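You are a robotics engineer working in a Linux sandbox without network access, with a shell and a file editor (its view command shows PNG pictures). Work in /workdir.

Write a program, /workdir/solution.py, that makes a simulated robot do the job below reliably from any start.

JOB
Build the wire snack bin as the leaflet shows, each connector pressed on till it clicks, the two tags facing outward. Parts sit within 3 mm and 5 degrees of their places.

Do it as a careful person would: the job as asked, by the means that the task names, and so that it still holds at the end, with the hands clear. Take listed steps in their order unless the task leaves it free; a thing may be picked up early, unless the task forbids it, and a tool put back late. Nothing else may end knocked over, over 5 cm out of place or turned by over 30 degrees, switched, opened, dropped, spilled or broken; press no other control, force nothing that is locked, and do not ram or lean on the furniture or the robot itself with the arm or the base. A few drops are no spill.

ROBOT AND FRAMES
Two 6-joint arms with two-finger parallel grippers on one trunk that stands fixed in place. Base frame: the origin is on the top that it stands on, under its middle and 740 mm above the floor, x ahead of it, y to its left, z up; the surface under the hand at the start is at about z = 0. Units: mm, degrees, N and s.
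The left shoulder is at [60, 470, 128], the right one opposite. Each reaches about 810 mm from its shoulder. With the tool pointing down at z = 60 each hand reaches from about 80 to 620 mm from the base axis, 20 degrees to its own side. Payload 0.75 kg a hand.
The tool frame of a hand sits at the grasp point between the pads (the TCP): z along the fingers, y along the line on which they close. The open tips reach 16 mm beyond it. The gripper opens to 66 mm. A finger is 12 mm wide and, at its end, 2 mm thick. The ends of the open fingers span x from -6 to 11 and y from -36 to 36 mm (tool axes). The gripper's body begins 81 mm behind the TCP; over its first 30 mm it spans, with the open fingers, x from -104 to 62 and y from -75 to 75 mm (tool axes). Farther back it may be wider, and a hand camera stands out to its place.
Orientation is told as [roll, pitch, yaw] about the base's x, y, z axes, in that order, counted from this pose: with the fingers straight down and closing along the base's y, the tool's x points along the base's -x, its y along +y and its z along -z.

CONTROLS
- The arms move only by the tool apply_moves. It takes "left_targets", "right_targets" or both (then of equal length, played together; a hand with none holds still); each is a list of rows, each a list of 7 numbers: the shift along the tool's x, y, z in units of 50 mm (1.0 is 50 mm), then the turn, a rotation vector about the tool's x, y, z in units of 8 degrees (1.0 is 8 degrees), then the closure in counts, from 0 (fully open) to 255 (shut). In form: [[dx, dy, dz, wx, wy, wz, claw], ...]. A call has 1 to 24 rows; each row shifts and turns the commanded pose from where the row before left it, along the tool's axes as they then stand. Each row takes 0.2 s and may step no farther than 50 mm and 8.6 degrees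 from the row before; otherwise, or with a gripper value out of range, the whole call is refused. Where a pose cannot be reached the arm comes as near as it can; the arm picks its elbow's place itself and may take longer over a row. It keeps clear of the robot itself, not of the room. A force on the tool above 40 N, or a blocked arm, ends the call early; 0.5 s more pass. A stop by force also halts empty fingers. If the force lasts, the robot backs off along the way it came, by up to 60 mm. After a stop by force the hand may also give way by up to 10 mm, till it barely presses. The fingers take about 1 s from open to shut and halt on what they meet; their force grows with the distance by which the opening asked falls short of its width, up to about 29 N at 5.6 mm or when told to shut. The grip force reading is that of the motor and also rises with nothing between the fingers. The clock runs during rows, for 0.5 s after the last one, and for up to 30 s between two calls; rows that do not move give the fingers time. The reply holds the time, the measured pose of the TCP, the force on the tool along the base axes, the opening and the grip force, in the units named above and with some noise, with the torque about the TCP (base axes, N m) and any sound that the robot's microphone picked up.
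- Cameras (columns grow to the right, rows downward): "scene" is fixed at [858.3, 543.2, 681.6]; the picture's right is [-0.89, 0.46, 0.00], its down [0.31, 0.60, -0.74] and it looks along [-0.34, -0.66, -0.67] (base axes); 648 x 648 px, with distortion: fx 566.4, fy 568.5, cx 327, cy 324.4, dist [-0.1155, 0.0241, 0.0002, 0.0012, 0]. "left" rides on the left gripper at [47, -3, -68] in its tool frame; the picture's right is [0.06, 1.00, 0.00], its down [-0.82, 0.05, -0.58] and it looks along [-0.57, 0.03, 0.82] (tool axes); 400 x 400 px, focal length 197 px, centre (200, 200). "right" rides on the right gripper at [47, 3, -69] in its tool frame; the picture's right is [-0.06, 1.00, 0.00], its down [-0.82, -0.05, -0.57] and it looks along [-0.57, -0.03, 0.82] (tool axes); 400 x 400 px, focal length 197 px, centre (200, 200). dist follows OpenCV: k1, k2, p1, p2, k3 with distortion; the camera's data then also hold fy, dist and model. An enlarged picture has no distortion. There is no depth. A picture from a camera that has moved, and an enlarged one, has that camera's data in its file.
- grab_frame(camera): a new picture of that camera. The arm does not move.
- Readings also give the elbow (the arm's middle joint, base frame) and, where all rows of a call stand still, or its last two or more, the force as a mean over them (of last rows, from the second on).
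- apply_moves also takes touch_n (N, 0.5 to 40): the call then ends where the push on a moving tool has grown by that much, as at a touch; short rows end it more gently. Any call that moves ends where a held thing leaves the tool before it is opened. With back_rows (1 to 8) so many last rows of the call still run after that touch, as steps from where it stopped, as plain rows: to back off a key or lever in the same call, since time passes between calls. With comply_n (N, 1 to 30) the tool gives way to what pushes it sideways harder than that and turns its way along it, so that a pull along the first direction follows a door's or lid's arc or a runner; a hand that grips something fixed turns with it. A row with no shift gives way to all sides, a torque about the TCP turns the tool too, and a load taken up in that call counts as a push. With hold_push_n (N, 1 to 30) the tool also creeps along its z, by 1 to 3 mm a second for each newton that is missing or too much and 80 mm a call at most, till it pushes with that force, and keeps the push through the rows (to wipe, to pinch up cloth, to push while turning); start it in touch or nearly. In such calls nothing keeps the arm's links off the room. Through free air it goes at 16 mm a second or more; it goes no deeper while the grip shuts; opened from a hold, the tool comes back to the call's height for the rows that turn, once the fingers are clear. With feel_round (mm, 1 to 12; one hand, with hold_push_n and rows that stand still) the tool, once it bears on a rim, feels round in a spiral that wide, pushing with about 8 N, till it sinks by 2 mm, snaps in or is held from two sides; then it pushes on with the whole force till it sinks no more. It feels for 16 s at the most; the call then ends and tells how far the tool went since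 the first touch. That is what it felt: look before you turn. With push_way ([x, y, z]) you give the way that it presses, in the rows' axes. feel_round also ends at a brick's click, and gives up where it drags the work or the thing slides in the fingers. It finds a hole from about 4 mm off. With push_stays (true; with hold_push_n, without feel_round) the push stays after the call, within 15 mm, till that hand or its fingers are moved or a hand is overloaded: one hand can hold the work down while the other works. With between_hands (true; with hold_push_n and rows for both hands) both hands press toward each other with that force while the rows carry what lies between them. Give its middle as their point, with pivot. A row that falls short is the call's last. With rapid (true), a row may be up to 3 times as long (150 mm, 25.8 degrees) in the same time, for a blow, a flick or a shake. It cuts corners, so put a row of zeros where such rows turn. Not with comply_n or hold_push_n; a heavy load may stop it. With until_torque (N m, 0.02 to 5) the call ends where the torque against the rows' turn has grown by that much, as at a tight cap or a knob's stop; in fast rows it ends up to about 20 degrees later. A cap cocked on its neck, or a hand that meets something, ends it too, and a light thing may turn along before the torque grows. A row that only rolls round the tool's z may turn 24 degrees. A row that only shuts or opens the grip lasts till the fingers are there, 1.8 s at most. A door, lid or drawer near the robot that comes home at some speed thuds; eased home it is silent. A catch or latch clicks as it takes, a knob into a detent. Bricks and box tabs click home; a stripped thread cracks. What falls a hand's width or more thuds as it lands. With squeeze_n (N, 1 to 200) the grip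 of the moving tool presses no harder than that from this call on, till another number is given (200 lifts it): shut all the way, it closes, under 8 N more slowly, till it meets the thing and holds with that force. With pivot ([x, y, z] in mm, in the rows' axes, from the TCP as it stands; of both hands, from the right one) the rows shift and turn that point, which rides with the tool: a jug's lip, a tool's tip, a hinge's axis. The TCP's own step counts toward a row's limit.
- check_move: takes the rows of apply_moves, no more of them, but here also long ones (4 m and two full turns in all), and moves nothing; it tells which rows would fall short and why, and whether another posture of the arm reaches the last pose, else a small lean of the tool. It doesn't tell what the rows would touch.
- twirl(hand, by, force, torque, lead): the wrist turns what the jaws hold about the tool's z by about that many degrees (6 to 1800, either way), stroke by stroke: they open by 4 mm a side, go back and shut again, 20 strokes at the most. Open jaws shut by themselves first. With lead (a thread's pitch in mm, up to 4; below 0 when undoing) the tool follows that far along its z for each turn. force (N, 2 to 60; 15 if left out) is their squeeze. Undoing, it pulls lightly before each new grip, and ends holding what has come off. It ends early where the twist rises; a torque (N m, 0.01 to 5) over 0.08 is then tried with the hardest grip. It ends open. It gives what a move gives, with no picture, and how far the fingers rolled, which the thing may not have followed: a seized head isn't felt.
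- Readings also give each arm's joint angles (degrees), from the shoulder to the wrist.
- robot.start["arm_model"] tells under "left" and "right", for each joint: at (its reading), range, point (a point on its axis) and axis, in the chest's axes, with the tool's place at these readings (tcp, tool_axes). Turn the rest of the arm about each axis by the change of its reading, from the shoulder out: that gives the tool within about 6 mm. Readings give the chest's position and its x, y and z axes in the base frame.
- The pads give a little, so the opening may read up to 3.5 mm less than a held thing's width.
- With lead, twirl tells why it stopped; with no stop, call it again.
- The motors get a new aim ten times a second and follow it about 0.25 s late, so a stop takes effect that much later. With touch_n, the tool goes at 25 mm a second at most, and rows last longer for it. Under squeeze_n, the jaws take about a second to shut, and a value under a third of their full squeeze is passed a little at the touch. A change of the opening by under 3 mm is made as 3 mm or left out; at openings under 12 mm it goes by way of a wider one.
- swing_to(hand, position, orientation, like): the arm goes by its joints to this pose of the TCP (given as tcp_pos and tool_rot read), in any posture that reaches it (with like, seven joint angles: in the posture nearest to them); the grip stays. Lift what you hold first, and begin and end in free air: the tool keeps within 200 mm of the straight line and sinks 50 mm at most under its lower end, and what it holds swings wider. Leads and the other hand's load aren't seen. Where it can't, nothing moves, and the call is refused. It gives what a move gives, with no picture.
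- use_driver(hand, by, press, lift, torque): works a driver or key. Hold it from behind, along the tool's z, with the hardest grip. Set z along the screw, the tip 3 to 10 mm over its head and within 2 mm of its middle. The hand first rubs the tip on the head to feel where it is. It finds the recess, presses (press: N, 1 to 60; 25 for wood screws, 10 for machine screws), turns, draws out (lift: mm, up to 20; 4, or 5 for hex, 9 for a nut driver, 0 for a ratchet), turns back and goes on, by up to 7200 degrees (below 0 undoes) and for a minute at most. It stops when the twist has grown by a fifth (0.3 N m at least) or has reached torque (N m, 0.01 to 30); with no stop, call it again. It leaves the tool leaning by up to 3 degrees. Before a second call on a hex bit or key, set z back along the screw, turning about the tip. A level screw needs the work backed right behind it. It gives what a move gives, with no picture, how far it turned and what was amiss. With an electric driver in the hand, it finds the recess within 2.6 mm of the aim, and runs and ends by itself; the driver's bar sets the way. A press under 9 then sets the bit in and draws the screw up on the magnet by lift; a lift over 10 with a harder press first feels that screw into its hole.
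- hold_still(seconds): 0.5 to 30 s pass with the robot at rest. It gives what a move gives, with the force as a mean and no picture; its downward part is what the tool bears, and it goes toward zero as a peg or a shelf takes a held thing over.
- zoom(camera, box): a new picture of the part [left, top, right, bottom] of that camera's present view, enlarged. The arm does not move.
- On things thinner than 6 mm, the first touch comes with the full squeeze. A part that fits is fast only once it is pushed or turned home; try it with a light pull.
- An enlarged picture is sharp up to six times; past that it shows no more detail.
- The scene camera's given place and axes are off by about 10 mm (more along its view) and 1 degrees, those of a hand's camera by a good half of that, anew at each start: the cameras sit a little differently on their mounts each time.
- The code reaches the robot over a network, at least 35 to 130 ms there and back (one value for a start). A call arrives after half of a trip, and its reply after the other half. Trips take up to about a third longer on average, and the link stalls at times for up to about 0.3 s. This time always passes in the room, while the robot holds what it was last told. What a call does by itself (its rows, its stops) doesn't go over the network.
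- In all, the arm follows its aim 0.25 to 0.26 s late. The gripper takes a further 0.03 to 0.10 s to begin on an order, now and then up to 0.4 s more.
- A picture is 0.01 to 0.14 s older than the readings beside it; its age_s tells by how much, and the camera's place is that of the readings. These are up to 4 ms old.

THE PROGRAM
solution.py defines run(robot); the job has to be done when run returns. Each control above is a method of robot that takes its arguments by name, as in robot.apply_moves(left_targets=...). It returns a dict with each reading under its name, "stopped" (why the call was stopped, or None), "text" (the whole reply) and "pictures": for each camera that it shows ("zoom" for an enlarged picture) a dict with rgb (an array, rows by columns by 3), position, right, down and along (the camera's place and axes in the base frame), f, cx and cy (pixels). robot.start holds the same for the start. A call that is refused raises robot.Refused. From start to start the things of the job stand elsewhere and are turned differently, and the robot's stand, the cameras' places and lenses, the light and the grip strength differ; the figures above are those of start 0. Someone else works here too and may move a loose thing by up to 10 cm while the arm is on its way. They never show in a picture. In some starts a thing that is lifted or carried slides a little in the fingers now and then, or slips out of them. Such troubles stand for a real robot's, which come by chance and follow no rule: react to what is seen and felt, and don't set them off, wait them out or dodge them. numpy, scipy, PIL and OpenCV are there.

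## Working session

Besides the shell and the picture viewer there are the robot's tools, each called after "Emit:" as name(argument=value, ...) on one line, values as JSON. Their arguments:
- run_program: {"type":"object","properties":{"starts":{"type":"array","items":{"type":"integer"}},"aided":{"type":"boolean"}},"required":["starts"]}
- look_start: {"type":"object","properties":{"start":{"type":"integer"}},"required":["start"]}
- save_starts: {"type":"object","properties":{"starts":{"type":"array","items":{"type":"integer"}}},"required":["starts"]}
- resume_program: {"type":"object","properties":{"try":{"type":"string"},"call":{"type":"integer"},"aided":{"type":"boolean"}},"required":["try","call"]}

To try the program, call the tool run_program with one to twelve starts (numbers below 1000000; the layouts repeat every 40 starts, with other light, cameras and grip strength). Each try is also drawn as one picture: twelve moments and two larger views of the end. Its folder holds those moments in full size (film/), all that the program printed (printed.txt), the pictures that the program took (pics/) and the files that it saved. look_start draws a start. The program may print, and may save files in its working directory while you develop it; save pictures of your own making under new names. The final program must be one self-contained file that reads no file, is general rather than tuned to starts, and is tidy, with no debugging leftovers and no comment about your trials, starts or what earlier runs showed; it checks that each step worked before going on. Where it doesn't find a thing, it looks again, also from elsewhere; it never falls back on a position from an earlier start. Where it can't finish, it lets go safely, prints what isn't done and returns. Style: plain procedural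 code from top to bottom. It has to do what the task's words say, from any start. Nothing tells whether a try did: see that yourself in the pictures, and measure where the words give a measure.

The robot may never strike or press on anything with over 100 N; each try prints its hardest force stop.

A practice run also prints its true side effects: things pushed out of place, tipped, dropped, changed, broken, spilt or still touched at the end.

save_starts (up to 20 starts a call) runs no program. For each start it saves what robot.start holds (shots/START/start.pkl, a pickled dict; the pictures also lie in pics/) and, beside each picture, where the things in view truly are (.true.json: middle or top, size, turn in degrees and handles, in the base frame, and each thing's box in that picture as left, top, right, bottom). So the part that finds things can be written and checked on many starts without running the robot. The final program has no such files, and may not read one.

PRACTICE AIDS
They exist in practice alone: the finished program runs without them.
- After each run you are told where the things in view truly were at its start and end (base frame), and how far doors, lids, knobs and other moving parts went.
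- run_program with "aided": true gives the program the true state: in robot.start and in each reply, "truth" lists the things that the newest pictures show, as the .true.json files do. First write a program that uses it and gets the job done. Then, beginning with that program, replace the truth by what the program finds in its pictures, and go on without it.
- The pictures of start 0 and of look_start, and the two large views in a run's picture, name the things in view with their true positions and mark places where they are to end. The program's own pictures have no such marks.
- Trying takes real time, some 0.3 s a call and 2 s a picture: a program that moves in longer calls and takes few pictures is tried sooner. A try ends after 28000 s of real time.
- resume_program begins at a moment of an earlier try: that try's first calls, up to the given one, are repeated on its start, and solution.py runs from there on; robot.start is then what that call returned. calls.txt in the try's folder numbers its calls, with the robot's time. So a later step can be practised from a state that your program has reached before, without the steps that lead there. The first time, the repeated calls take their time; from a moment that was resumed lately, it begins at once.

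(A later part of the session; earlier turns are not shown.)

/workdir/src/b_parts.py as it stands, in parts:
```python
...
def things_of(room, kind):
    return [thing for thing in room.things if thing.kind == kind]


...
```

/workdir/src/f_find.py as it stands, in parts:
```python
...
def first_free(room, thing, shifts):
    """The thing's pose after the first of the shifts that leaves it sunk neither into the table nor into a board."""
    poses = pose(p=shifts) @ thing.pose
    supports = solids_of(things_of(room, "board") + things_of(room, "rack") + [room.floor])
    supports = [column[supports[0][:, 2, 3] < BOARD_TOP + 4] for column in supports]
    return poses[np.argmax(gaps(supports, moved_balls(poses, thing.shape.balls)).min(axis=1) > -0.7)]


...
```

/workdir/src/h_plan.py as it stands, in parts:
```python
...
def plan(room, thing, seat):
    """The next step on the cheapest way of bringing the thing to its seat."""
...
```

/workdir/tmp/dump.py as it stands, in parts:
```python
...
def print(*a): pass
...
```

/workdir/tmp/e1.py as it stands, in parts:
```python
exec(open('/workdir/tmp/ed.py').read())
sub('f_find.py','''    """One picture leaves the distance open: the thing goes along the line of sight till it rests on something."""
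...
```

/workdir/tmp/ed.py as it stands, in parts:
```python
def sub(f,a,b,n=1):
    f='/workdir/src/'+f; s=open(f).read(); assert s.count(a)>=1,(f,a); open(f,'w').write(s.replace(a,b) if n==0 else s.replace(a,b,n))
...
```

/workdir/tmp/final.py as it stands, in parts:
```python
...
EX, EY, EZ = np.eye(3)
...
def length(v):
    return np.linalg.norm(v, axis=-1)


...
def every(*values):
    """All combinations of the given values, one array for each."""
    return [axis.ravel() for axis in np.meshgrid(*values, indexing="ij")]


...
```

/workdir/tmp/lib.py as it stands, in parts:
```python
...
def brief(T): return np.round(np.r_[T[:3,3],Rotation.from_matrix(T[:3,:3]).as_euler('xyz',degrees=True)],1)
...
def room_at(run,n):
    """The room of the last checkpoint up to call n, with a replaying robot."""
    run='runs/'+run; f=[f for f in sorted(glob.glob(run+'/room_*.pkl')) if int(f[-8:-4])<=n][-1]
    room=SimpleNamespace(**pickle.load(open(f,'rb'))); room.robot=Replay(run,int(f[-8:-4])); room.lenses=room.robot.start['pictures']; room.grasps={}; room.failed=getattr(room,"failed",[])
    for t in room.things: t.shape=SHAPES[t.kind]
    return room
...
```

```bash
cd /workdir && for r in 83 123 91 94 81 92 84; do echo == $r; grep SETBACK runs/031_start$r/log.txt | cut -c1-120; tail -1 runs/031_start$r/log.txt | cut -c1-80; done; cat src/i_act.py
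```

```text
== 83
[775|1522|88] SETBACK the floor is not where it should be 
[1214|2233|117] SETBACK no grasp brings the tag to its place 
[1354|2500|142] END []
== 123
[1161|2233|120] SETBACK the left hand meets something 
[1176|2251|123] SETBACK no grasp brings the tag to its place 
[1329|2555|151] END []
== 91
[548|1194|92] SETBACK the fingers do not have the grid as they should 
[1221|2313|141] SETBACK no grasp brings the tag to its place 
[1285|2440|159] END []
== 94
[1102|1974|115] SETBACK the connector is not where it should be 
[1359|2365|141] SETBACK the left hand meets something 
[1388|2401|144] SETBACK the left hand meets something 
[1412|2437|147] SETBACK the left hand meets something 
[1673|2982|193] END []
== 81
[804|1605|123] SETBACK the connector does not click 
[1262|2394|169] END []
== 92
[755|1533|99] SETBACK the connector does not click 
[985|1907|113] SETBACK the floor is not where it should be 
[1282|2507|156] END []
== 84
[875|1632|97] SETBACK the connector is not where it should be 
[1078|2036|131] END []

# ------------------------------------------------------------------ looking closely

HELD = {"grid": (5, 1.5, 5, 2.5, 5, 2.5), "connector": (2, 2, 2, 0.7, 0.7, 1.2), "tag": (4, 4, 4, 5, 5, 5)}
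AT_REST = {"grid": (5, 5, 5, 3, 3, 3), "connector": (6, 6, 3, 3, 3, 3), "tag": (5, 5, 5, 4, 4, 4)}
SPAN = {"grid": 100, "connector": 55, "tag": 60}  # how much of the surroundings a close look takes in
ENOUGH = {"grid": 0.7, "connector": 0.5, "tag": 0.4}  # the share of a part's marks that has to fit
LOOK_ALIKES = {"grid": CELLS[1:], "connector": spin(0, [180]), "tag": SQUARE_TURNS[1:]}
FACES = {  # points, with their normals, that tell the most about a part's pose
    "grid": np.array([(x, 0, z, 0, y, 0) for x in (-56, 0, 56) for z in (-56, 0, 56) for y in (-1, 1)]),
    "connector": np.array([(*(19 * out + z * EZ), *out) for out in about(2, (0, 90, 180, 270))[..., 0] for z in (-5, 3)]),
    "tag": np.array([(x, 6 * y, z, 0, y, 0) for x in (-20, 20) for z in (-18, 18) for y in (-1, 1)]
                    + [(23 * x, 0, 15, x, 0, 0) for x in (-1, 1)] + [(x, 0, 22, 0, 0, 1) for x in (-20, 20)])}


def views_of(room, arm, middle, half):
    """Pictures of a spot: from this hand, the scene camera and the other hand, as far as they face it."""
    return [look(room, camera, middle, half) for camera in (arm.side, "scene", other_arm(room, arm).side)
            if unit(carry(inverse(eye_of(room, camera)), middle))[2] > 0.72]


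def fits(thing, shown, share):
    return shown >= 15 and share >= ENOUGH.get(thing.kind, 0.6)


def confirm(thing, shown, share):
    log("  seen", thing.kind, shown, share, brief(thing.pose), true_of(thing))
    if not fits(thing, shown, share):
        raise Setback(f"the {thing.kind} is not where it should be")


def go_and_see(room, thing):
    """Takes the nearest empty hand to where its camera sees the most of the thing's faces."""
    middle, holder = thing.pose[:3, 3], holder_of(room, thing)
    arm = min(room.arms.values(), key=lambda arm: (arm.held is not None, length(middle - SHOULDER[arm.side])))
    if holder is None:
        park(room, other_arm(room, arm))
    near = 85 + SPAN[thing.kind] + 70 * (holder is not None)
    options = viewpoints(room, arm, middle, near, near + 130, 2000)
    if len(options):
        points, normals = carry(thing.pose, FACES[thing.kind][:, :3]), FACES[thing.kind][:, 3:] @ thing.pose[:3, :3].T
        solids, balls = solids_of(others(room, thing), opaque_only=True), robot_balls(other_arm(room, arm))
        seen = np.array([np.clip((unit(eye - points) * normals).sum(axis=1), 0, 0.75) @ in_sight(eye, points, solids, balls)
                         for eye in carry(forward(arm.side, options), arm.mount[:3, 3])])
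        cost = np.abs(options - arm.q).max(axis=1) / 100 - 8 * seen / max(seen.max(), 1)
        log("  vantage", len(options), seen.max(), seen[np.argmin(cost)])
        travel(room, arm, options[np.argmin(cost + room.chance.uniform(0, room.unrest, len(cost)))], FULL_OPENING)
    return arm


def inspect(room, thing):
    """A close look tells how a loose part lies."""
    arm = go_and_see(room, thing)
    views = [look(room, camera, thing.pose[:3, 3], SPAN[thing.kind] * (1.3 if thing.kind == "grid" else 1))
             for camera in (arm.side, "scene")]
    if thing.kind == "connector":
        shown, share = fit_connector(room, views, thing, (6, 6, 6, 6, 6))
        found = shown > 15 and share > 0.7
    elif thing.kind == "grid":
        known = thing.pose
        found = any(place_grid(room, pair, thing, [known] + grid_guesses(room, pair[0], thing, project(pair[0], known[:3, 3])[0]))
                    for pair in (views[::-1], views))
    else:
        pixels = patches(views[0], thing.word, thing.pose[2, 3])
        found = len(pixels) and place_tag(room, views, thing, pixels[0]) > 0.85 - room.unrest / 25
    log("  inspected", thing.kind, found, brief(thing.pose), true_of(thing))
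    if not found:
        forget(room, thing)
        raise Setback(f"the {thing.kind} is not where it should be")


def ways_to_slide(arm):
    """How a held part may have moved: between the pads, and a grid also round a wire that they pinch."""
    pads = arm.tool @ shift(z=PAD)
    x, z, swung = every(np.arange(-12, 13, 2), np.arange(-12, 13, 2), np.arange(-40, 41, 2.5))
    ways = [pose(about(1, swung), np.c_[x, 0 * x, z])]
    for wire in arm.grip[:3, :3].T[::2] if arm.held.kind == "grid" else ():
        ways.append(pose(Rotation.from_rotvec(np.outer(np.arange(-25, 25, 0.5), wire), degrees=True).as_matrix()))
    return [pads @ way @ inverse(pads) for way in ways]


def gauge(room, arm, views, also=()):
    """Measures how the part lies in the fingers, and where the things in `also` stand. If it is not as it was,
    the ways in which it may have slid are tried; a grid may be a whole cell off, the others another way round."""
    thing, enough = arm.held, ENOUGH[arm.held.kind]
    for each in also:
        confirm(each, *locate(room, views, each))
    for view in views:
        view.doubt = view.doubt * (1 if also or view.camera == views[0].camera else 3)
    posed = [thing, *also, *views]
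    first, trials = [each.pose for each in posed], []

    def adopt(poses):
        for each, T in zip(posed, poses):
            move_thing(room, each, T)

    def attempt(T, handicap, aligned=False):
        adopt([T] + first[1:])
        if aligned:
            align(room, views, thing)
        for reaches in ((5, 2.5, 1.2), (2, 1.2)):
            shown, share = fit(room, views, [thing, *also], [HELD[thing.kind]] + [RESTING] * len(also), reaches)[0]
        likeness = 150 * tag_scores(room, views, thing, thing.pose[None])[0] if thing.kind == "tag" else 0
        trials.append((shown * (share - enough) + likeness - handicap, shown, share, [each.pose for each in posed]))
        trials.sort(key=lambda trial: -trial[0])

    def in_doubt():
        return trials[0][2] < enough + 0.2

    attempt(first[0], 0)
    if in_doubt() and not also:
        attempt(first[0], 3, aligned=True)
    if in_doubt():
        adopt(first)
        for slides in 2 * ways_to_slide(arm):
            thing.pose = best_pose(room, views, thing, slides @ thing.pose)
        attempt(thing.pose, 6, aligned=not also)
    for T in trials[0][3][0] @ LOOK_ALIKES[thing.kind] if in_doubt() or thing.kind == "tag" else ():
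        attempt(T, 13, aligned=not also)
    _, shown, share, poses = trials[0]
    adopt(poses)
    log("  trials", len(trials), [t[:3] for t in trials[:3]], "grip change", step_of(inverse(arm.grip) @ inverse(arm.tool) @ thing.pose) / TO_RADIANS, [step_of(inverse(v.taken_at) @ v.pose)[:3] for v in views])
    confirm(thing, shown, share)
    arm.grip = inverse(arm.tool) @ thing.pose
    if apart(first[0], thing.pose)[1] > 15:
        raise Setback(f"the {thing.kind} has turned in the fingers")


# ------------------------------------------------------------------ handling the parts

EMPTY = 0.3  # below this opening there is nothing between the fingers
LET_GO_WITHIN = {"grid": (2.3, 2.3, 3, 2.5), "connector": (2.3, 2.3, 9, 8), "tag": (1.4, 3.5, 9, 8)}  # x, y, z, angle
SEATED_WITHIN = {"grid": (3.8, 2.8, 4.5), "connector": (2.8, 10.8, 12.5), "tag": (2.2, 2.8, 4.5)}  # aside, above, angle


def pinch(room, thing, hold):
    """The last stretch to a grasp, along the fingers; then they shut."""
    arm, T = hold.arm, thing.pose @ hold.tool
    way = T[:3, 2]
    glide(room, arm, T @ shift(z=-24))
    settle(room, arm, T @ shift(z=-16), way, across=1.2, along=4)
    if ease_to(room, arm, T @ shift(z=-hold.sink / 2), way, step=6) > 3:
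        raise Setback(f"the {arm.side} hand meets something")
    settle(room, arm, T @ shift(z=-hold.sink / 2), way, across=1.0, along=1.5, tries=4)
    if hold.sink:
        ease_to(room, arm, T @ shift(z=hold.sink), way, step=2.5, limit=4)
        relax(room, arm)
    set_fingers(room, arm, 0)
    log("  shut", arm.width, "for", hold.width, miss(arm, T, ORIGIN))
    if arm.width < EMPTY or abs(arm.width - hold.width) > 2.5:
        raise Setback(f"the fingers do not have the {thing.kind} as they should")


def take_hold(room, thing, hold):
    pinch(room, thing, hold)
    x, _, z = (inverse(hold.arm.tool) @ thing.pose @ hold.tool)[:3, 3]
    hold.arm.held, hold.arm.grip = thing, shift(x, 0, z) @ inverse(hold.tool)
    thing.base = thing.seat = None


def let_go(room, arm, opening):
    relax(room, arm)
    arm.held = None
    set_fingers(room, arm, opening)
    glide(room, arm, arm.tool @ shift(z=-18))
    glide(room, arm, arm.tool @ shift(z=18 - BACK_OFF))


def pick_up(room, thing, step):
    arm = step.arm
    park(room, other_arm(room, arm))
    travel(room, arm, joints_for(arm.side, thing.pose @ step.tool @ shift(z=-BACK_OFF)), step.opening)
    views = views_of(room, arm, thing.pose[:3, 3], SPAN[thing.kind])
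    if thing.base is room.rack:
        confirm(room.rack, *locate(room, views, room.rack))
        confirm(thing, *fit(room, views, [thing, room.rack], [IN_RACK, RESTING], (2, 1.2))[0])
    else:
        confirm(thing, *locate(room, views, thing, AT_REST[thing.kind]))
    take_hold(room, thing, step)
    if ease_to(room, arm, shift(z=LIFT) @ arm.tool, EZ, step=12, near=3, limit=14) > 8:
        raise Setback(f"the {thing.kind} does not come free")


def hand_over(room, thing, step):
    giver = holder_of(room, thing)
    taker = other_arm(room, giver)
    park(room, taker)
    travel(room, giver, joints_for(giver.side, step.place @ inverse(giver.grip)))
    views = views_of(room, go_and_see(room, thing), thing.pose[:3, 3], SPAN[thing.kind])
    gauge(room, giver, views)
    travel(room, taker, joints_for(taker.side, thing.pose @ step.next.tool @ shift(z=-BACK_OFF)), step.next.opening)
    gauge(room, giver, views_of(room, taker, thing.pose[:3, 3], SPAN[thing.kind]) + views[:1])
    take_hold(room, thing, step.next)
    let_go(room, giver, step.opening)
    park(room, giver)


def put_down(room, thing, step):
    arm, T = step.arm, step.place @ inverse(step.arm.grip)
    park(room, other_arm(room, arm))
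    travel(room, arm, joints_for(arm.side, shift(z=LIFT) @ T))
    gauge(room, arm, views_of(room, arm, thing.pose[:3, 3], SPAN[thing.kind]))
    T = step.place @ inverse(arm.grip)
    glide(room, arm, shift(z=12) @ T)
    ease_to(room, arm, shift(z=-0.5) @ T, -EZ, step=4, limit=4)
    let_go(room, arm, step.opening)


def roomy_approach(room, arm, T):
    """Joint angles a little above T, to the side that has the most room."""
    ways = np.vstack([about(2, np.arange(0, 360, 30)) @ (34, 0, 22), 40 * EZ])
    q = joints_for(arm.side, pose(p=np.array([0.3, 0.65, 1])[:, None, None] * ways) @ T, joints_for(arm.side, T))
    cost = posture_cost(q).max(axis=0)
    fair = np.isfinite(cost)
    if not fair.any():
        raise Setback(f"the {arm.side} arm cannot reach that far")
    cost[fair] -= np.minimum(clearance(room, arm, q[:, fair], bulk(arm)), 24).sum(axis=0) / 6
    return q[-1, np.argmin(cost)]


def off_seat(room, thing, seat):
    """Shift (the floor's axes) and angle between a part and its seat."""
    _, wide = apart(room.floor.pose @ seat.place @ thing.shape.alike, thing.pose)
    return carry(inverse(room.floor.pose), thing.pose[:3, 3]) - seat.place[:3, 3], wide.min()


def fit_in(room, thing, step):
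    """Lowers the part onto its seat. A tag comes from outside and leans its long leg on the wire, which leads it."""
    arm, floor, drop, is_tag = step.arm, room.floor, DROP[thing.kind], thing.kind == "tag"
    place = inverse(floor.pose) @ shift(z=-drop) @ step.place

    def tool_at(height, inward=0.0):
        return floor.pose @ shift(0, inward * is_tag, height) @ place @ inverse(arm.grip)

    def check():
        middle = thing.pose[:3, 3] - 25 * EZ * (thing.kind == "grid")
        gauge(room, arm, views_of(room, arm, middle, SPAN[thing.kind] + 15), [floor])
        return carry(inverse(arm.tool), thing.pose[:3, 3] - 56 * EZ * (thing.kind == "grid"))

    def lower(lean):
        """Where a connector's slots miss the wires, it is twisted to and fro."""
        grip = arm.grip
        for twist in (0, 3, -3, -6, 6) if thing.kind == "connector" else (0, 0):
            arm.grip = grip @ spin(2, twist)
            left = ease_to(room, arm, tool_at(drop - 1, lean), -EZ, lowest, step=2.5, limit=6)
            log("  twist", twist, left)
            if left > 0.7:
                relax(room, arm)
            if left < 3:
                return
        arm.grip = grip

    park(room, other_arm(room, arm))
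    travel(room, arm, roomy_approach(room, arm, tool_at(HOVER, -6)))
    watcher = go_and_see(room, thing)
    lowest = check()
    for lean in (1.5, 3.0, 4.0):
        glide(room, arm, tool_at(HOVER + 2, -6))
        settle(room, arm, tool_at(HOVER, -6), -EZ, lowest, across=1.0)
        lowest = check()
        settle(room, arm, tool_at(HOVER - 2, lean), -EZ, lowest)
        lower(lean)
        lowest = check()
        off, angle = off_seat(room, thing, step.seat)
        if is_tag and off[2] < 9 and abs(off[0]) > 1:
            settle(room, arm, tool_at(drop - 1), -EZ, lowest, tries=4)
            lowest = check()
            off, angle = off_seat(room, thing, step.seat)
        log("  lowered", off, angle)
        if (np.abs(off) < LET_GO_WITHIN[thing.kind][:3]).all() and angle < LET_GO_WITHIN[thing.kind][3]:
            let_go(room, arm, step.opening)
            thing.pose, thing.base, thing.seat = floor.pose @ place, floor, step.seat
            check_seated(room, [thing], arm, SPAN[thing.kind] + 15)
            return park(room, watcher)
        ease_to(room, arm, shift(z=HOVER - off[2]) @ arm.tool, EZ, step=8, near=2)
    raise Setback(f"the {thing.kind} does not go onto its seat")


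def misplaced(room, parts, arm, half):
    """Those of the parts that pictures from where the arms stand do not show on their seats."""
    views = views_of(room, arm, np.mean([part.pose[:3, 3] for part in parts], axis=0), half)
    confirm(room.floor, *locate(room, views, room.floor))
    wrong = []
    for part in parts:
        part.pose = room.floor.pose @ part.seat.place
        if part.kind == "tag":
            part.pose = slid_along(room, views, part, part.pose)
        shown, share = fit(room, views, [part, room.floor], [(2, 2, 3, 2, 2, 2), RESTING], (4, 2, 1.2))[0]
        off, angle = off_seat(room, part, part.seat)
        log("  seated", part.kind, shown, share, off, angle, true_of(part))
        if not fits(part, shown, share) or np.greater([length(off[:2]), off[2], angle], SEATED_WITHIN[part.kind]).any():
            wrong.append(part)
    return wrong


def check_seated(room, parts, arm, half):
    """A part that does not seem to sit right gets two more looks from close by, and then counts as loose."""
    for part in misplaced(room, parts, arm, half) if parts else ():
        if all(misplaced(room, [part], go_and_see(room, part), SPAN[part.kind] + 15) for _ in range(2)):
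            part.base = part.seat = None
            raise Setback(f"a {part.kind} does not sit right")


def straighten(room, grid):
    """A grid may lean in its slots so far that no connector goes over it; a pinch sets it upright."""
    grasps, seat = SimpleNamespace(**vars(grasps_for(room, "grid"))), grid.seat
    grasps.cost = np.where(grasps.sink > 0, np.inf, grasps.cost)
    _, arm, number = best_hold(room, grasps, [room.floor.pose @ seat.place], 0, [grid])
    if arm is not None:
        hold = hold_of(grasps, arm, number)
        log("STEP straighten", arm.side, brief(hold.tool))
        park(room, other_arm(room, arm))
        travel(room, arm, joints_for(arm.side, room.floor.pose @ seat.place @ hold.tool @ shift(z=-BACK_OFF)), hold.opening)
        confirm(room.floor, *locate(room, views_of(room, arm, grid.pose[:3, 3], SPAN["grid"] + 15), room.floor))
        grid.pose = room.floor.pose @ seat.place
        pinch(room, grid, hold)
        let_go(room, arm, hold.opening)
        check_seated(room, [grid], arm, SPAN["grid"] + 15)


def press_home(room, connector):
    """Presses on a connector, over the grids that carry it, harder and harder till it clicks."""
    options, place = grasps_for(room, "press"), connector.seat.place
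    spot = shift(*(-5.5 * np.sign(place[:2, 3])), 10) @ place
    _, arm, number = best_hold(room, options, [room.floor.pose @ spot], LIFT)
    if arm is None:
        raise Setback("no hand reaches the connector's top")
    tool = spot @ shift(z=-PRESS_GAP) @ options.pose[number]
    tip = carry(inverse(tool), spot[:3, 3])
    park(room, other_arm(room, arm))
    travel(room, arm, joints_for(arm.side, shift(z=LIFT) @ room.floor.pose @ tool))
    if misplaced(room, [connector], arm, SPAN["connector"] + 15):
        raise Setback("the connector does not sit right")
    T, clicks = room.floor.pose @ tool, room.clicks
    glide(room, arm, shift(z=14) @ T)
    settle(room, arm, shift(z=10) @ T, -EZ, tip, across=1.0)
    ease_to(room, arm, shift(z=-4) @ T, -EZ, tip, step=3, limit=4)
    try:
        for force in (10, 14, 17, 20, 23, 26, 29, 31, 33, 35, 36):
            if room.clicks == clicks and length(miss(arm, T, tip)[:2]) < 8:
                push(room, arm, T, -force * EZ)
                log("  push", force, arm.force, miss(arm, T, tip))
    finally:
        connector.clicked = room.clicks > clicks
    relax(room, arm)
    glide(room, arm, shift(z=LIFT) @ arm.tool)
    if not connector.clicked:
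        raise Setback("the connector does not click")


def bring(room, thing, seat):
    """Takes a part to its seat, hold by hold."""
    actions = {"pick": pick_up, "hand over": hand_over, "put down": put_down, "fit": fit_in}
    for _ in range(9):
        if holder_of(room, thing) is None and thing.base is None:
            inspect(room, thing)
        step = plan(room, thing, seat)
        log("STEP", step.action, thing.kind, step.arm.side)
        try:
            actions[step.action](room, thing, step)
        except Setback:
            room.failed.append((thing.kind, step.node))
            raise
        if thing.seat is seat:
            return
    raise Setback(f"the {thing.kind} does not get to its seat")


def slide_floor(room, goal):
    """Takes the floor by a foot and slides it to the goal."""
    floor, grasps, start = room.floor, grasps_for(room, "connector"), room.floor.pose
    feet = [shift(x, y, 12) for x, y in FEET]
    options = [best_hold(room, grasps, [start @ foot, goal @ foot], 10) for foot in feet]
    best = np.argmin([option[0] + abs(x) / 200 for option, (x, _) in zip(options, FEET)])
    _, arm, number = options[best]
    if arm is None:
        raise Setback("no hand reaches a foot of the floor")
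    hold = hold_of(grasps, arm, number)
    hold.tool = feet[best] @ hold.tool
    log("STEP slide", arm.side, FEET[best], brief(start @ hold.tool))
    park(room, other_arm(room, arm))
    travel(room, arm, joints_for(arm.side, start @ hold.tool @ shift(z=-BACK_OFF)), hold.opening)
    confirm(floor, *locate(room, views_of(room, arm, carry(start, feet[best][:3, 3] / 2), 150), floor))
    pinch(room, floor, hold)
    grasped = arm.tool
    for share in (0.25, 0.5, 0.75, 1):
        glide(room, arm, blend(start, goal, share) @ inverse(start) @ grasped)
    move_thing(room, floor, pose(goal[:3, :3], goal[:3, 3] + (floor.pose - start)[:3, 3]))
    let_go(room, arm, hold.opening)
    park(room, arm)
```

```bash
cd /workdir && cat src/h_plan.py
```

```text
# ------------------------------------------------------------------ choosing grasps
# A part gets to its seat by a chain of holds (an arm and a grasp). From one hold to the next it is
# handed over in the air or put down on the table.

LIFT, HOVER, BACK_OFF, PRESS_GAP = 34.0, 22.0, 45.0, 8.0
PAD = 6.5  # from the TCP to the middle of the pads
DROP = {"grid": 0.0, "connector": 6.0, "tag": 3.0}  # how far above its seat a part is let go


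def grasp(R, point, depth, opening, width, cost=0.0, sink=0.0):
    """Both ways round of the pinch that has the tool's point (0, 0, depth) at `point` of the part.
    The hand goes `sink` deeper if nothing holds it up."""
    return [(pose(R @ about(2, flip), point) @ shift(z=-depth), opening, width, cost, sink) for flip in (0, 180)]


def grid_grasps():
    """In the grid's plane the fingers reach past the frame and pinch a thin wire.
    Square to it they pinch the frame, with one fingertip in a cell."""
    ways = []
    for edge in about(1, (0, 90, 180, 270)):
        for x, tilt in itertools.product((-33.6, -11.2, 11.2, 33.6), range(-60, 61, 15)):
            ways += grasp(edge @ about(1, tilt) @ TOOL_DOWN, edge @ (x, 0, 43), PAD, 22, 1.8,
                          abs(x) / 120 + (tilt / 90) ** 2)
        for x, tilt, face in itertools.product((-22.4, 0, 22.4), (-34, -17, 0, 17, 34), (-90, 90)):
            ways += grasp(edge @ about(0, face) @ about(1, tilt) @ TOOL_DOWN, edge @ (x, 0, 56), 15.2 + abs(tilt) / 9,
                          20, 3.0, 1.2 + abs(x) / 120 + (tilt / 50) ** 2, 5 + abs(tilt) / 17)
    return ways


def connector_grasps():
    """Across the body between its slots: from above, and from the side or from below if it has fallen over."""
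    return [way for corner in (45, 135, 225, 315) for aside in (-30, -12, 0, 12, 30)
            for tilt in (0, 15, 28, 40, 50, 58, 90, 125, 145, 165, 180)
            for way in grasp(about(2, corner + aside) @ about(1, -tilt) @ TOOL_DOWN, (0, 0, 3 * np.sign(90 - tilt)), 10,
                             48, 34.8, abs(aside) / 40 + min(tilt / 60, 1) ** 4)[:1 + (35 < tilt < 150)]]


def tag_grasps():
    """Across the bar's thickness; across the width, at the bar or in the middle; across the length."""
    ways = [way for x in (-12, 0, 12) for tilt in range(-75, 76, 15)
            for way in grasp(about(1, tilt) @ TOOL_DOWN, (x, 0, 15.5), 10, 24, 10, abs(x) / 60 + (tilt / 110) ** 2)]
    for lean in range(-30, 136, 15):
        R = about(0, lean) @ about(2, 90) @ TOOL_DOWN
        y = 3.5 - 6 * abs(R[2, 2]) if lean > 20 else 0
        ways += grasp(R, (0, y, 10.5 + 6 * abs(R[1, 2])), 16, 56, 43, 0.4)
        ways += grasp(R, (0, y, 0), 16, 56, 43, 0.3) if lean > 40 else []
    for swing in range(-45, 46, 15):
        ways += grasp(about(2, swing) @ about(0, -90), (0, 3.5 - 6 * abs(math.sin(math.radians(swing))), 0), 16, 54, 41, 0.5)
    return ways


def presses():
    """The shut fingers with their lowest corner a little above a point."""
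    ways = []
    for heading, tilt, flip in itertools.product(range(0, 360, 10), range(6, 61, 6), (0, 180)):
        corner = shift(6 if flip == 0 else -6, 0, 16)
        ways.append((tool_pose(PRESS_GAP * EZ, heading, tilt) @ spin(2, flip) @ inverse(corner), 0, 0, (tilt / 50) ** 2, 0))
    return ways


def airy_costs(room, side, tools):
    """How hard it is for an arm to hold its tool at these poses, high above the table, and to back off from there."""
    q = joints_for(side, np.stack([tools, tools @ shift(z=-BACK_OFF)]))
    cost = posture_cost(q).max(axis=0) + np.where((tools[..., 2, 2] < 0.1) & (SIGN[side] * tools[..., 1, 2] > 0), 0, np.inf)
    fair = np.isfinite(cost)
    links = arm_balls(side, q[:, fair], PALM[-4:])
    cost[fair] += crowding(gaps(solids_of(things_of(room, "leaflet")), links).min(axis=(0, 2)) / 4)
    return cost


def meeting_costs(room, grasps):
    """For each grasp of the left hand and each of the right: the cost of handing over, and where to meet."""
    y, yaw, lean, roll = every((-60, 0, 60), (70, 90, 110, 250, 270, 290), (-25, 0, 25), range(0, 360, 30))
    meetings = pose(about(2, yaw) @ about(0, lean) @ about(1, roll), np.c_[np.full(len(y), 440), y, np.full(len(y), 290)])
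    left, right = (airy_costs(room, side, meetings[:, None] @ grasps.pose) for side in SIDES)
    best = np.array([np.argmin(column[:, None] + right, axis=0) for column in left.T])
    cost = left[best, np.arange(len(best))[:, None]] + right[best, np.arange(len(best))]
    fingers = moved_balls(grasps.pose, grasps.hand[:, :-len(PALM):2])
    palms = [moved_balls(grasps.pose @ shift(z=-back), grasps.hand[:, -len(PALM):]) for back in np.linspace(0, BACK_OFF, 3)]
    standing, passing = np.hstack([fingers, palms[0]]), np.hstack([fingers, *palms])
    crowded = np.zeros_like(cost)
    for own, row, fair in zip(passing, crowded, np.isfinite(cost) | np.isfinite(cost.T)):
        row[fair] = crowding(gap_between(standing[fair], own).min(axis=1, initial=99) / 5)
    return cost + np.maximum(crowded, crowded.T), meetings[best]


def grasps_for(room, kind):
    """The grasps of a kind of part, or the presses; the palms are made bigger to keep their distance."""
    if kind not in room.grasps:
        listed = {"grid": grid_grasps, "connector": connector_grasps, "tag": tag_grasps, "press": presses}[kind]()
        poses, openings, widths, costs, sinks = map(np.array, zip(*listed))
        hands = np.array([hand_balls(opening) for opening in openings])
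        hands[:, -len(PALM):, 3] += 12 if kind == "press" else 5
        grasps = SimpleNamespace(pose=poses, opening=openings, width=widths, cost=costs, sink=sinks, hand=hands)
        if kind != "press":
            far_away = shift(1000, 0, 1000)
            palms = moved_balls(far_away @ poses, hands[:, -len(PALM):])
            grasps.cost[gaps(solids_of([new_thing(kind, far_away)]), palms).min(axis=1) < 0] = np.inf
            grasps.swap, grasps.meeting = meeting_costs(room, grasps)
        room.grasps[kind] = grasps
    return room.grasps[kind]


def crowding(gap):
    """The cost of working with so small a gap."""
    return np.where(gap > 0.8, 2 * np.maximum(1 - gap / 7, 0) ** 2, np.inf)


def ways_at(tools, rise):
    """The tool's poses at a part, lifted from there and backed off from there."""
    return np.stack([tools, shift(z=rise) @ tools, tools @ shift(z=-BACK_OFF)])


def reach_costs(side, tools, rise):
    q = joints_for(side, ways_at(tools, rise))
    cost = posture_cost(q)
    return np.where(np.abs(q - q[0]).max(axis=(0, -1)) < 45, 0.7 * cost[0] + 0.3 * cost.max(axis=0), np.inf)


def best_hold(room, grasps, places, rise, leave_out=(), limit=np.inf):
    """The cheapest of the grasps that serves at all these places: its cost, the arm and its number."""
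    tools, best = np.array(places)[:, None] @ grasps.pose, (limit, None, None)
    for arm in room.arms.values():
        cost = reach_costs(arm.side, tools, rise).max(axis=0) + grasps.cost
        cost += room.chance.uniform(0, room.unrest, len(cost))
        for some in np.array_split(np.argsort(cost), len(cost) // 12):
            some = some[cost[some] < best[0]]
            if len(some):
                q = joints_for(arm.side, ways_at(tools[:, some], rise))
                total = cost[some] + crowding(clearance(room, arm, q, grasps.hand[some], leave_out, False).min(axis=(0, 1)))
                if total.min() < best[0]:
                    best = (total.min(), arm, some[np.argmin(total)])
    return best


def rests_for(room, thing):
    """Where a connector or a tag may wait for another grasp: on a free part of the table, a connector also on a
    free seat. Gives pairs of a pose and the seat, if it is one."""
    if thing.kind == "grid":
        return []
    step, turns, lying = (30, (0, 30, 60), shift(z=10)) if thing.kind == "connector" else \
        (45, range(0, 360, 30), shift(z=5.5) @ spin(0, -90))
    x, y = every(range(290, 590, step), range(-240, 480, step))
    around = solids_of(others(room, thing))
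    free = np.all([gaps(around, np.c_[x, y, 0 * x + z, 0 * x], table=False) > 42 for z in (8, 70)], axis=0)
    rests = [(shift(*spot) @ spin(2, turned) @ lying, None) for spot in np.c_[x, y][free] for turned in turns]
    return rests + [(shift(z=DROP[thing.kind]) @ room.floor.pose @ seat.place, seat) for seat in room.seats
                    if seat.kind == thing.kind == "connector" and part_on(room, seat) is None]


def cheapest_chain(cost, swap, source, sinks):
    """The nodes of the cheapest chain, and its cost. The first nodes are the holds, the others the places."""
    count = len(swap)
    places, holds = np.nonzero(np.isfinite(cost))
    left, right = np.nonzero(np.isfinite(swap))
    graph = coo_matrix((np.r_[cost[places, holds] + 0.8, swap[left, right] + 1.5],
                        (np.r_[places + 2 * count, left], np.r_[holds, right + count])), shape=(len(cost) + 2 * count,) * 2)
    totals, before = dijkstra(graph.tocsr(), False, source, return_predecessors=True)
    nodes = [sinks[np.argmin(totals[sinks])]]
    while before[nodes[0]] >= 0:
        nodes.insert(0, before[nodes[0]])
    return nodes, totals[nodes[-1]]


def clear_chain(room, thing, grasps, places, rises, source, sinks):
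    """The cheapest chain whose holds have room at their places. Room is worked out only where a chain leads;
    a hold that is taken already may do with a little less."""
    count, tools = len(grasps.pose), places[:, None] @ grasps.pose
    cost = np.array([np.hstack([reach_costs(side, row, rise) + grasps.cost for side in SIDES])
                     for row, rise in zip(tools, rises)])
    failures = 0.7 * np.bincount([node for kind, node in room.failed if kind == thing.kind], minlength=2 * count)
    cost += room.chance.uniform(0, room.unrest / 2, cost.shape) + failures
    swap, checked = grasps.swap + failures[:count, None] + failures[count:], set()
    while True:
        nodes, total = cheapest_chain(cost, swap, source, 2 * count + sinks)
        visits = {(max(pair) - 2 * count, min(pair) // count) for pair in zip(nodes, nodes[1:]) if max(pair) >= 2 * count}
        if visits <= checked:
            return nodes, total
        for place, hand in visits - checked:
            row = cost[place, hand * count:(hand + 1) * count]
            fair = np.isfinite(row)
            q = joints_for(SIDES[hand], ways_at(tools[place, fair], rises[place]))
            gap = clearance(room, room.arms[SIDES[hand]], q, grasps.hand[fair], [thing], False).min(axis=0)
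            leeway = 0.8 * room.unrest + 2.2 * (hand * count + np.flatnonzero(fair) == source)
            row[fair] += crowding(np.maximum(gap, np.minimum(gap + leeway, 0.9)))
        checked |= visits


def hold_of(grasps, arm, number):
    return SimpleNamespace(arm=arm, tool=grasps.pose[number], opening=grasps.opening[number],
                           width=grasps.width[number], sink=grasps.sink[number])


def plan(room, thing, seat):
    """The next step on the cheapest way of bringing the thing to its seat."""
    grasps, holder = SimpleNamespace(**vars(grasps_for(room, thing.kind))), holder_of(room, thing)
    arms, count, drop = list(room.arms.values()), len(grasps.pose), DROP[thing.kind]
    goals = [(T, seat) for T in shift(z=drop) @ room.floor.pose @ seat.place @ thing.shape.alike]
    source = 2 * count + len(goals)
    if holder:
        nearest = np.argmin(sum(apart(grasps.pose, inverse(holder.grip))) + grasps.cost)
        grasps.pose = grasps.pose.copy()
        grasps.pose[nearest] = inverse(holder.grip)
        source = nearest + count * arms.index(holder)
    stops = goals + [(first_free(room, thing, np.outer(np.arange(0, 16, 0.5), EZ)), None)] * (holder is None)
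    for with_rests in (False, True):
        stops += rests_for(room, thing) if with_rests else []
        rises = [HOVER - drop] * len(goals) + [LIFT] * (len(stops) - len(goals))
        nodes, total = clear_chain(room, thing, grasps, np.array([T for T, _ in stops]), rises, source, np.arange(len(goals)))
        if total < (3.0 if holder else 4.5):
            break
    log("plan", thing.kind, "cost", total, "of", len(stops), [(SIDES[n // count], int(n % count), brief(grasps.pose[n % count])) if n < 2 * count else brief(stops[n - 2 * count][0]) for n in nodes])
    if not np.isfinite(total):
        raise Setback(f"no grasp brings the {thing.kind} to its place")
    step, *later = [hold_of(grasps, arms[node // count], node % count) for node in nodes if node < 2 * count]
    step.node = nodes[holder is None]
    if holder is None:
        step.action = "pick"
    elif nodes[1] < 2 * count:
        step.action, step.next, step.node = "hand over", later[0], nodes[1]
        step.place = grasps.meeting[min(nodes[:2]), max(nodes[:2]) - count]
    else:
        step.place, step.seat = stops[nodes[1] - 2 * count]
        step.action = "fit" if step.seat else "put down"
    return step


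def beside_bin(room):
    return [thing for thing in others(room, room.floor) if thing.seat is None]


def building_cost(room, T, limit):
    """How hard the seats are to reach with the floor at T; it stops counting at the limit."""
    parts = [new_thing(seat.kind, T @ seat.place) for seat in SEATS]
    around, total = beside_bin(room) + [new_thing("floor", T)], 0.0
    for number in sorted(range(len(parts)), key=lambda number: -abs(parts[number].pose[0, 3] - 470)):
        trial, part = SimpleNamespace(**{**vars(room), "things": around + parts[:number]}), parts[number]
        cost, arm, _ = best_hold(trial, grasps_for(room, part.kind), [shift(z=DROP[part.kind]) @ part.pose],
                                 HOVER - DROP[part.kind], limit=math.sqrt(limit - total))
        if arm is None:
            return np.inf
        total += cost ** 2
    return total


def place_for_floor(room):
    """Where the floor is to stand for the work, and which way its front is to be."""
    start = room.floor.pose
    x, y, turned = every(range(-90, 61, 15), range(-60, 61, 20), range(-60, 61, 12))
    goals = pose(about(2, turned) @ start[:3, :3], start[:3, 3] + np.c_[x, y, 0 * x])
    far = np.hypot(x, y)
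    effort = 3 * (far + np.abs(turned) > 0) + far / 20 + np.abs(turned) / 12 + 7 * ((far > 45) | (np.abs(turned) > 25))
    solids, feet = solids_of(beside_bin(room)), room.floor.shape.balls
    flips = spin(2, (0,) if any(thing.seat for thing in room.things) else (0, 180))
    least_gap = min(gaps(solids, moved_balls(start, feet), table=False).min() - 1, 12)
    best = (200.0, None, None)
    for number in np.argsort(effort):
        way = np.array([blend(start, goals[number], share) for share in (0.25, 0.5, 0.75, 1)])
        if effort[number] < best[0] and gaps(solids, moved_balls(way, feet), table=False).min() > least_gap:
            for flip in flips:
                cost = effort[number] + building_cost(room, goals[number] @ flip, best[0] - effort[number])
                if cost < best[0]:
                    best = (cost, goals[number], flip)
    if best[1] is None:
        raise Setback("there is no place at which the hands reach all of the bin")
    log("floor place", best[0], step_of(inverse(start) @ best[1]) / TO_RADIANS, brief(best[1] @ best[2]))
    return best[1:]
```

```bash
cd /workdir && cat tmp/ctx.sh; tmp/ctx.sh 031_start94 1325 1440 190 | grep -v "TEXT\|travel" | head -60; echo; tmp/ctx.sh 031_start123 1130 1200 190 | grep -v "TEXT\|travel" | head -40
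```

```text
#!/bin/bash
# usage: ctx.sh RUNDIR FROM TO [width]: log lines between those call numbers
awk -F'[][|]' -v a=$2 -v b=$3 '/^\[/{n=$2} n>=a && n<=b' runs/$1/log.txt | grep -v -e 'connector?' -e 'hardest press of base' | sed -E 's/^\[([0-9]+)\|[0-9]+\|[0-9]+\]/\1/; s/, /,/g; s/travel (left|right) ([0-9]+) spare ([-0-9.]+) goal \[[^]]*\]/travel \1 \2 \3/' | cut -c1-${4:-200}
1326   seen floor 1135 0.95 [535.6,-135.6,0.1,0.1,0.2,-27.7] ['off',[6.6,2.4,-9.9],'yaw',-27.75,-28.0,'tilt',0.18,0]
1326   seated connector 207 0.89 [-0.3,-0.2,0.4] 1.89 ['off',[6.0,2.6,-0.2],'yaw',-27.06,-118.0,'tilt',1.9,0]
1337   push 10 [0.3,0.5,6.8] [-0.6,0.1,-2.6]
1338   push 14 [1.5,0.5,13.1] [-0.7,0.4,-1.7]
1339   push 17 [0.4,0.5,17.5] [-0.9,-0.0,-1.2]
1344 CHECKPOINT connector
1344   vantage 129 3.87 3.73
1348 tag? salty [[1.04,[513.0,108.4,2.9,-92.9,-0.9,151.6]],[0.96,[510.9,107.9,6.9,93.0,-1.1,151.5]],[0.93,[514.7,108.6,-0.8,97.3,-7.9,-28.7]]]
1348   inspected tag True [513.0,108.4,2.9,-92.9,-0.9,151.6] ['off',[7.0,3.4,-3.1],'yaw',151.6,151.0,'tilt',92.94,91]
1348 plan tag cost 6.71 of 434 [[513.0,108.4,14.9,-92.9,-0.9,151.6],['left',112,[4.1,-13.5,-0.0,-90.0,0.0,15.0]],['right',72,[0.0,-4.1,27.5,-180.0,15.0,-90.0]],[562.2,-220.2,113.8,0.1,0.2,-2
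1348 STEP pick tag left
1353   seen tag 145 0.5 [510.8,108.6,5.4,-91.7,-1.8,151.1] ['off',[4.8,3.6,-0.6],'yaw',151.07,151.0,'tilt',91.68,91]
1359 SETBACK the left hand meets something 
1359 CHECKPOINT setback
1368 search floor scene [[641,0.96,[535.4,-135.5,1.1,-27.7]],[175,0.54,[555.1,-146.7,-0.2,-27.9]],[209,0.6,[546.0,-115.7,1.3,-27.6]]]
1369 search board scene [[24,0.48,[531.6,210.0,2.8,0.4]],[12,0.32,[559.7,211.9,1.3,0.5]],[9,0.31,[530.3,189.5,1.1,0.4]]]
1371   vantage 127 4.01 3.93
1375 tag? salty [[1.05,[514.0,107.8,3.0,-93.2,-0.6,150.7]],[0.96,[511.5,106.2,8.1,92.7,-1.3,150.9]],[0.95,[511.4,106.6,8.9,104.3,-6.1,-31.0]]]
1375   inspected tag True [514.0,107.8,3.0,-93.2,-0.6,150.7] ['off',[6.0,3.8,-3.0],'yaw',150.68,150.0,'tilt',93.15,91]
1375 plan tag cost 8.12 of 434 [[514.0,107.8,15.5,-93.2,-0.6,150.7],['left',100,[0.0,-12.1,3.4,0.0,45.0,90.0]],['right',28,[-5.0,0.0,24.2,180.0,30.0,180.0]],[561.6,-220.0,115.0,0.1,-0.1,-27.
1375 STEP pick tag left
1380   seen tag 144 0.57 [511.4,106.5,4.7,-93.6,-0.2,150.7] ['off',[3.4,2.5,-1.3],'yaw',150.68,150.0,'tilt',93.65,91]
1388 SETBACK the left hand meets something 
1388 CHECKPOINT setback
1397 search floor scene [[639,0.96,[535.4,-135.5,1.1,-27.7]],[202,0.58,[554.5,-146.6,-0.6,-27.9]],[213,0.61,[546.1,-115.7,1.4,-27.6]]]
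1398 search board scene [[23,0.47,[531.6,209.3,2.7,0.3]],[10,0.3,[559.2,212.0,1.1,0.6]],[8,0.29,[530.2,188.1,0.7,0.5]]]
1400   vantage 134 4.11 3.52
1403 tag? salty [[1.03,[513.7,106.0,3.2,-92.1,-0.4,151.0]],[0.95,[514.1,105.4,2.2,94.4,-0.2,-29.0]],[0.93,[513.8,105.8,6.3,97.8,8.6,-121.6]]]
1403   inspected tag True [513.7,106.0,3.2,-92.1,-0.4,151.0] ['off',[5.7,2.0,-2.8],'yaw',150.96,150.0,'tilt',92.1,91]
1403 plan tag cost 8.11 of 434 [[513.7,106.0,15.2,-92.1,-0.4,151.0],['left',112,[4.1,-13.5,-0.0,-90.0,0.0,15.0]],['right',72,[0.0,-4.1,27.5,-180.0,15.0,-90.0]],[561.6,-220.0,115.0,0.1,-0.1,-
1403 STEP pick tag left
1407   seen tag 156 0.51 [512.1,107.3,4.9,-89.7,-0.6,150.1] ['off',[4.1,3.3,-1.1],'yaw',150.13,150.0,'tilt',89.74,91]
1412 SETBACK the left hand meets something 
1412 CHECKPOINT setback
1421 search floor scene [[639,0.96,[535.4,-135.5,1.0,-27.7]],[200,0.58,[554.4,-146.7,-0.7,-27.9]],[215,0.61,[546.0,-115.7,1.3,-27.6]]]
1422 search board scene [[27,0.49,[533.4,209.1,2.7,0.7]],[10,0.3,[561.3,210.8,1.0,0.9]],[6,0.25,[532.3,186.6,0.8,0.6]]]
1424   vantage 117 3.83 3.73
1427 tag? salty [[1.06,[514.4,105.7,5.8,-91.4,-1.4,150.0]],[0.95,[514.9,105.3,5.0,94.5,0.6,-29.6]],[0.95,[511.8,106.5,9.7,93.6,-1.9,149.9]]]
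1427   inspected tag True [514.4,105.7,5.8,-91.4,-1.4,150.0] ['off',[4.4,3.7,-0.2],'yaw',150.0,150.0,'tilt',91.4,91]
1427 plan tag cost 10.71 of 434 [[514.4,105.7,15.8,-91.4,-1.4,150.0],['left',96,[0.0,-13.4,7.7,0.0,60.0,90.0]],['right',51,[7.0,0.0,24.2,180.0,-30.0,0.0]],[561.5,-220.1,115.0,0.1,-0.1,-27.7]
1427 STEP pick tag left
1431   seen tag 142 0.58 [513.7,105.2,4.8,-93.6,-0.1,150.0] ['off',[3.7,3.2,-1.2],'yaw',149.98,150.0,'tilt',93.6,91]
1439   shut 43.2 for 43 [-1.1,-0.5,-0.3]

1135   seen floor 990 0.92 [504.4,103.5,-0.9,-0.2,0.2,-132.4] ['off',[5.4,5.5,-10.9],'yaw',-132.42,47.0,'tilt',0.32,0]
1135   seated connector 154 0.81 [-0.5,0.1,0.2] 0.99 ['off',[3.9,5.6,-1.0],'yaw',-132.65,-43.0,'tilt',1.2,0]
1141   push 10 [-2.3,-0.1,7.3] [0.4,1.1,-0.2]
1142   push 14 [2.1,-1.9,14.5] [0.8,1.3,0.1]
1143   push 17 [0.8,-0.4,16.7] [0.8,1.3,0.2]
1144   push 20 [0.9,0.1,18.2] [0.2,1.1,0.8]
1149 CHECKPOINT connector
1149   vantage 93 3.48 3.46
1152 tag? salty [[1.04,[427.8,267.5,2.5,-94.8,3.4,177.1]],[0.95,[424.6,266.6,11.8,92.2,-2.1,177.6]],[0.94,[428.3,267.5,1.5,95.9,-3.1,-2.9]]]
1152   inspected tag True [427.8,267.5,2.5,-94.8,3.4,177.1] ['off',[5.8,5.5,-3.5],'yaw',177.13,177.0,'tilt',94.81,92]
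1152 plan tag cost 5.59 of 182 [[427.8,267.5,10.0,-94.8,3.4,177.1],['left',94,[0.0,-13.5,-4.1,0.0,75.0,90.0]],['right',39,[7.1,0.0,22.6,180.0,45.0,0.0]],[416.1,98.7,112.9,-0.2,0.3,-132.4]]
1152 STEP pick tag left
1156   seen tag 99 0.65 [426.0,266.6,5.7,-96.1,-0.0,177.2] ['off',[4.0,4.6,-0.3],'yaw',177.22,177.0,'tilt',96.11,92]
1161 SETBACK the left hand meets something 
1161 CHECKPOINT setback
1170 search floor scene [[639,0.94,[506.2,103.9,1.1,-132.6]],[148,0.49,[519.9,121.2,-0.9,-132.3]],[69,0.34,[474.0,70.7,-0.3,-132.6]]]
1171 search board scene [[41,0.63,[531.5,365.4,2.3,0.3]],[11,0.34,[529.9,327.8,0.8,0.0]],[7,0.3,[529.1,276.3,0.4,0.7]]]
1173   vantage 87 3.54 3.17
1176 tag? salty [[0.98,[426.4,266.8,6.0,97.6,1.5,-3.5]],[0.96,[426.3,266.9,6.0,-96.0,-1.7,176.9]],[0.92,[426.3,265.6,9.0,91.2,-2.5,176.0]]]
1176   inspected tag True [426.4,266.8,6.0,97.6,1.5,-3.5] ['off',[4.4,4.8,0.0],'yaw',-3.46,177.0,'tilt',97.56,92]
1176 plan tag cost inf of 182 [[417.6,100.2,114.9,0.2,0.1,-132.6]]
1176 SETBACK no grasp brings the tag to its place 
1176 CHECKPOINT setback
1179 search floor scene [[636,0.94,[506.2,103.9,1.1,-132.6]],[163,0.51,[518.9,120.4,-1.0,-132.5]],[48,0.28,[475.1,70.1,-0.1,-132.6]]]
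1180 search board scene [[47,0.67,[531.8,365.3,2.5,0.3]],[8,0.28,[529.6,417.3,0.6,0.3]],[10,0.33,[530.2,328.1,0.8,0.3]]]
1182   vantage 73 3.54 3.54
1185 tag? salty [[1.03,[429.3,268.1,0.6,-95.1,5.2,177.2]],[0.94,[428.6,267.8,2.8,85.5,0.3,177.1]],[0.91,[429.4,268.1,0.6,95.0,-4.5,-2.9]]]
1185   inspected tag True [429.3,268.1,0.6,-95.1,5.2,177.2] ['off',[7.3,6.1,-5.4],'yaw',177.16,177.0,'tilt',95.11,92]
1185 plan tag cost 6.46 of 182 [[429.3,268.1,9.6,-95.1,5.2,177.2],['left',91,[0.0,-12.5,0.0,-90.0,-90.0,0.0]],['right',39,[7.1,0.0,22.6,180.0,45.0,0.0]],[417.6,100.2,114.9,0.2,0.1,-132.6]]
1185 STEP pick tag left
1189   seen tag 93 0.63 [427.1,267.1,5.6,-93.7,0.9,177.0] ['off',[5.1,5.1,-0.4],'yaw',176.98,177.0,'tilt',93.75,92]
1195   shut 43.2 for 43 [0.5,-0.9,1.7]
1198 plan tag cost 3.64 of 181 [['left',91,[0.0,-10.7,-0.7,-90.0,-90.0,0.0]],['right',39,[7.1,0.0,22.6,180.0,45.0,0.0]],[417.6,100.2,114.9,0.2,0.1,-132.6]]
1198 STEP hand over tag left
1200   vantage 166 4.2 3.53
```

```bash
cd /workdir && python3 - <<'P'
exec(open('tmp/ed.py').read())
sub('h_plan.py','''    stops = goals + [(first_free(room, thing, np.outer(np.arange(0, 16, 0.5), EZ)), None)] * (holder is None)
''','''    shifts = np.stack(every(np.arange(-4.5, 5, 1.5), np.arange(-4.5, 5, 1.5), np.arange(0, 16, 0.75)), axis=1)
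    stops = goals + ([] if holder else [(first_free(room, thing, shifts[np.argsort(length(shifts))]), None)])
''')
P
cat > tmp/t34.py <<'P'
exec(open('tmp/lib.py').read())
for run,n in (('031_start94',1359),('031_start94',1388),('031_start94',1412),('031_start123',1161)):
    room=room_at(run,n); room.unrest=0; room.failed=[]
    tag=[t for t in room.things if t.word=='salty'][0]; print(run,brief(tag.pose),brief(things_of(room,'board')[0].pose))
    for u in (0,0.6,1.2):
        room.unrest=u; t=time.time()
        try: plan(room,tag,[s for s in room.seats if s.word=='salty'][0]); print(time.time()-t); break
        except Setback as e: print(e)
P
python3 tmp/t34.py | cut -c1-220
```

```text
031_start94 [510.8 108.6   5.4 -91.7  -1.8 151.1] [529.6 211.5   2.4   0.3  -0.3   0.2]
plan tag cost 8.8 of 422 [[510.8, 107.1, 7.7, -91.7, -1.8, 151.1], ['left', 96, [0.0, -13.4, 7.7, 0.0, 60.0, 90.0]], ['right', 28, [-5.0, 0.0, 24.2, 180.0, 30.0, 180.0]], [562.2, -220.2, 113.8, 0.1, 0.2, -27.7]]
0.9635009765625
031_start94 [511.4 106.5   4.7 -93.6  -0.2 150.7] [531.6 210.    2.8   0.4  -0.2   0.4]
plan tag cost 8.42 of 422 [[511.4, 105.0, 7.7, -93.6, -0.2, 150.7], ['left', 96, [0.0, -13.4, 7.7, 0.0, 60.0, 90.0]], ['right', 28, [-5.0, 0.0, 24.2, 180.0, 30.0, 180.0]], [561.6, -220.0, 115.0, 0.1, -0.1, -27.7]]
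0.9318180084228516
031_start94 [512.1 107.3   4.9 -89.7  -0.6 150.1] [531.6 209.3   2.7   0.7  -0.2   0.3]
plan tag cost 8.8 of 422 [[512.1, 104.3, 7.9, -89.7, -0.6, 150.1], ['left', 96, [0.0, -13.4, 7.7, 0.0, 60.0, 90.0]], ['right', 28, [-5.0, 0.0, 24.2, 180.0, 30.0, 180.0]], [561.6, -220.0, 115.0, 0.1, -0.1, -27.7]]
0.9531698226928711
031_start123 [426.  266.6   5.7 -96.1  -0.  177.2] [529.  366.4   4.4  -0.   -0.4   0.4]
plan tag cost 5.45 of 158 [[426.0, 266.6, 8.7, -96.1, -0.0, 177.2], ['left', 91, [0.0, -12.5, 0.0, -90.0, -90.0, 0.0]], ['right', 39, [7.1, 0.0, 22.6, 180.0, 45.0, 0.0]], [416.1, 98.7, 112.9, -0.2, 0.3, -132.4]]
0.8413500785827637
```

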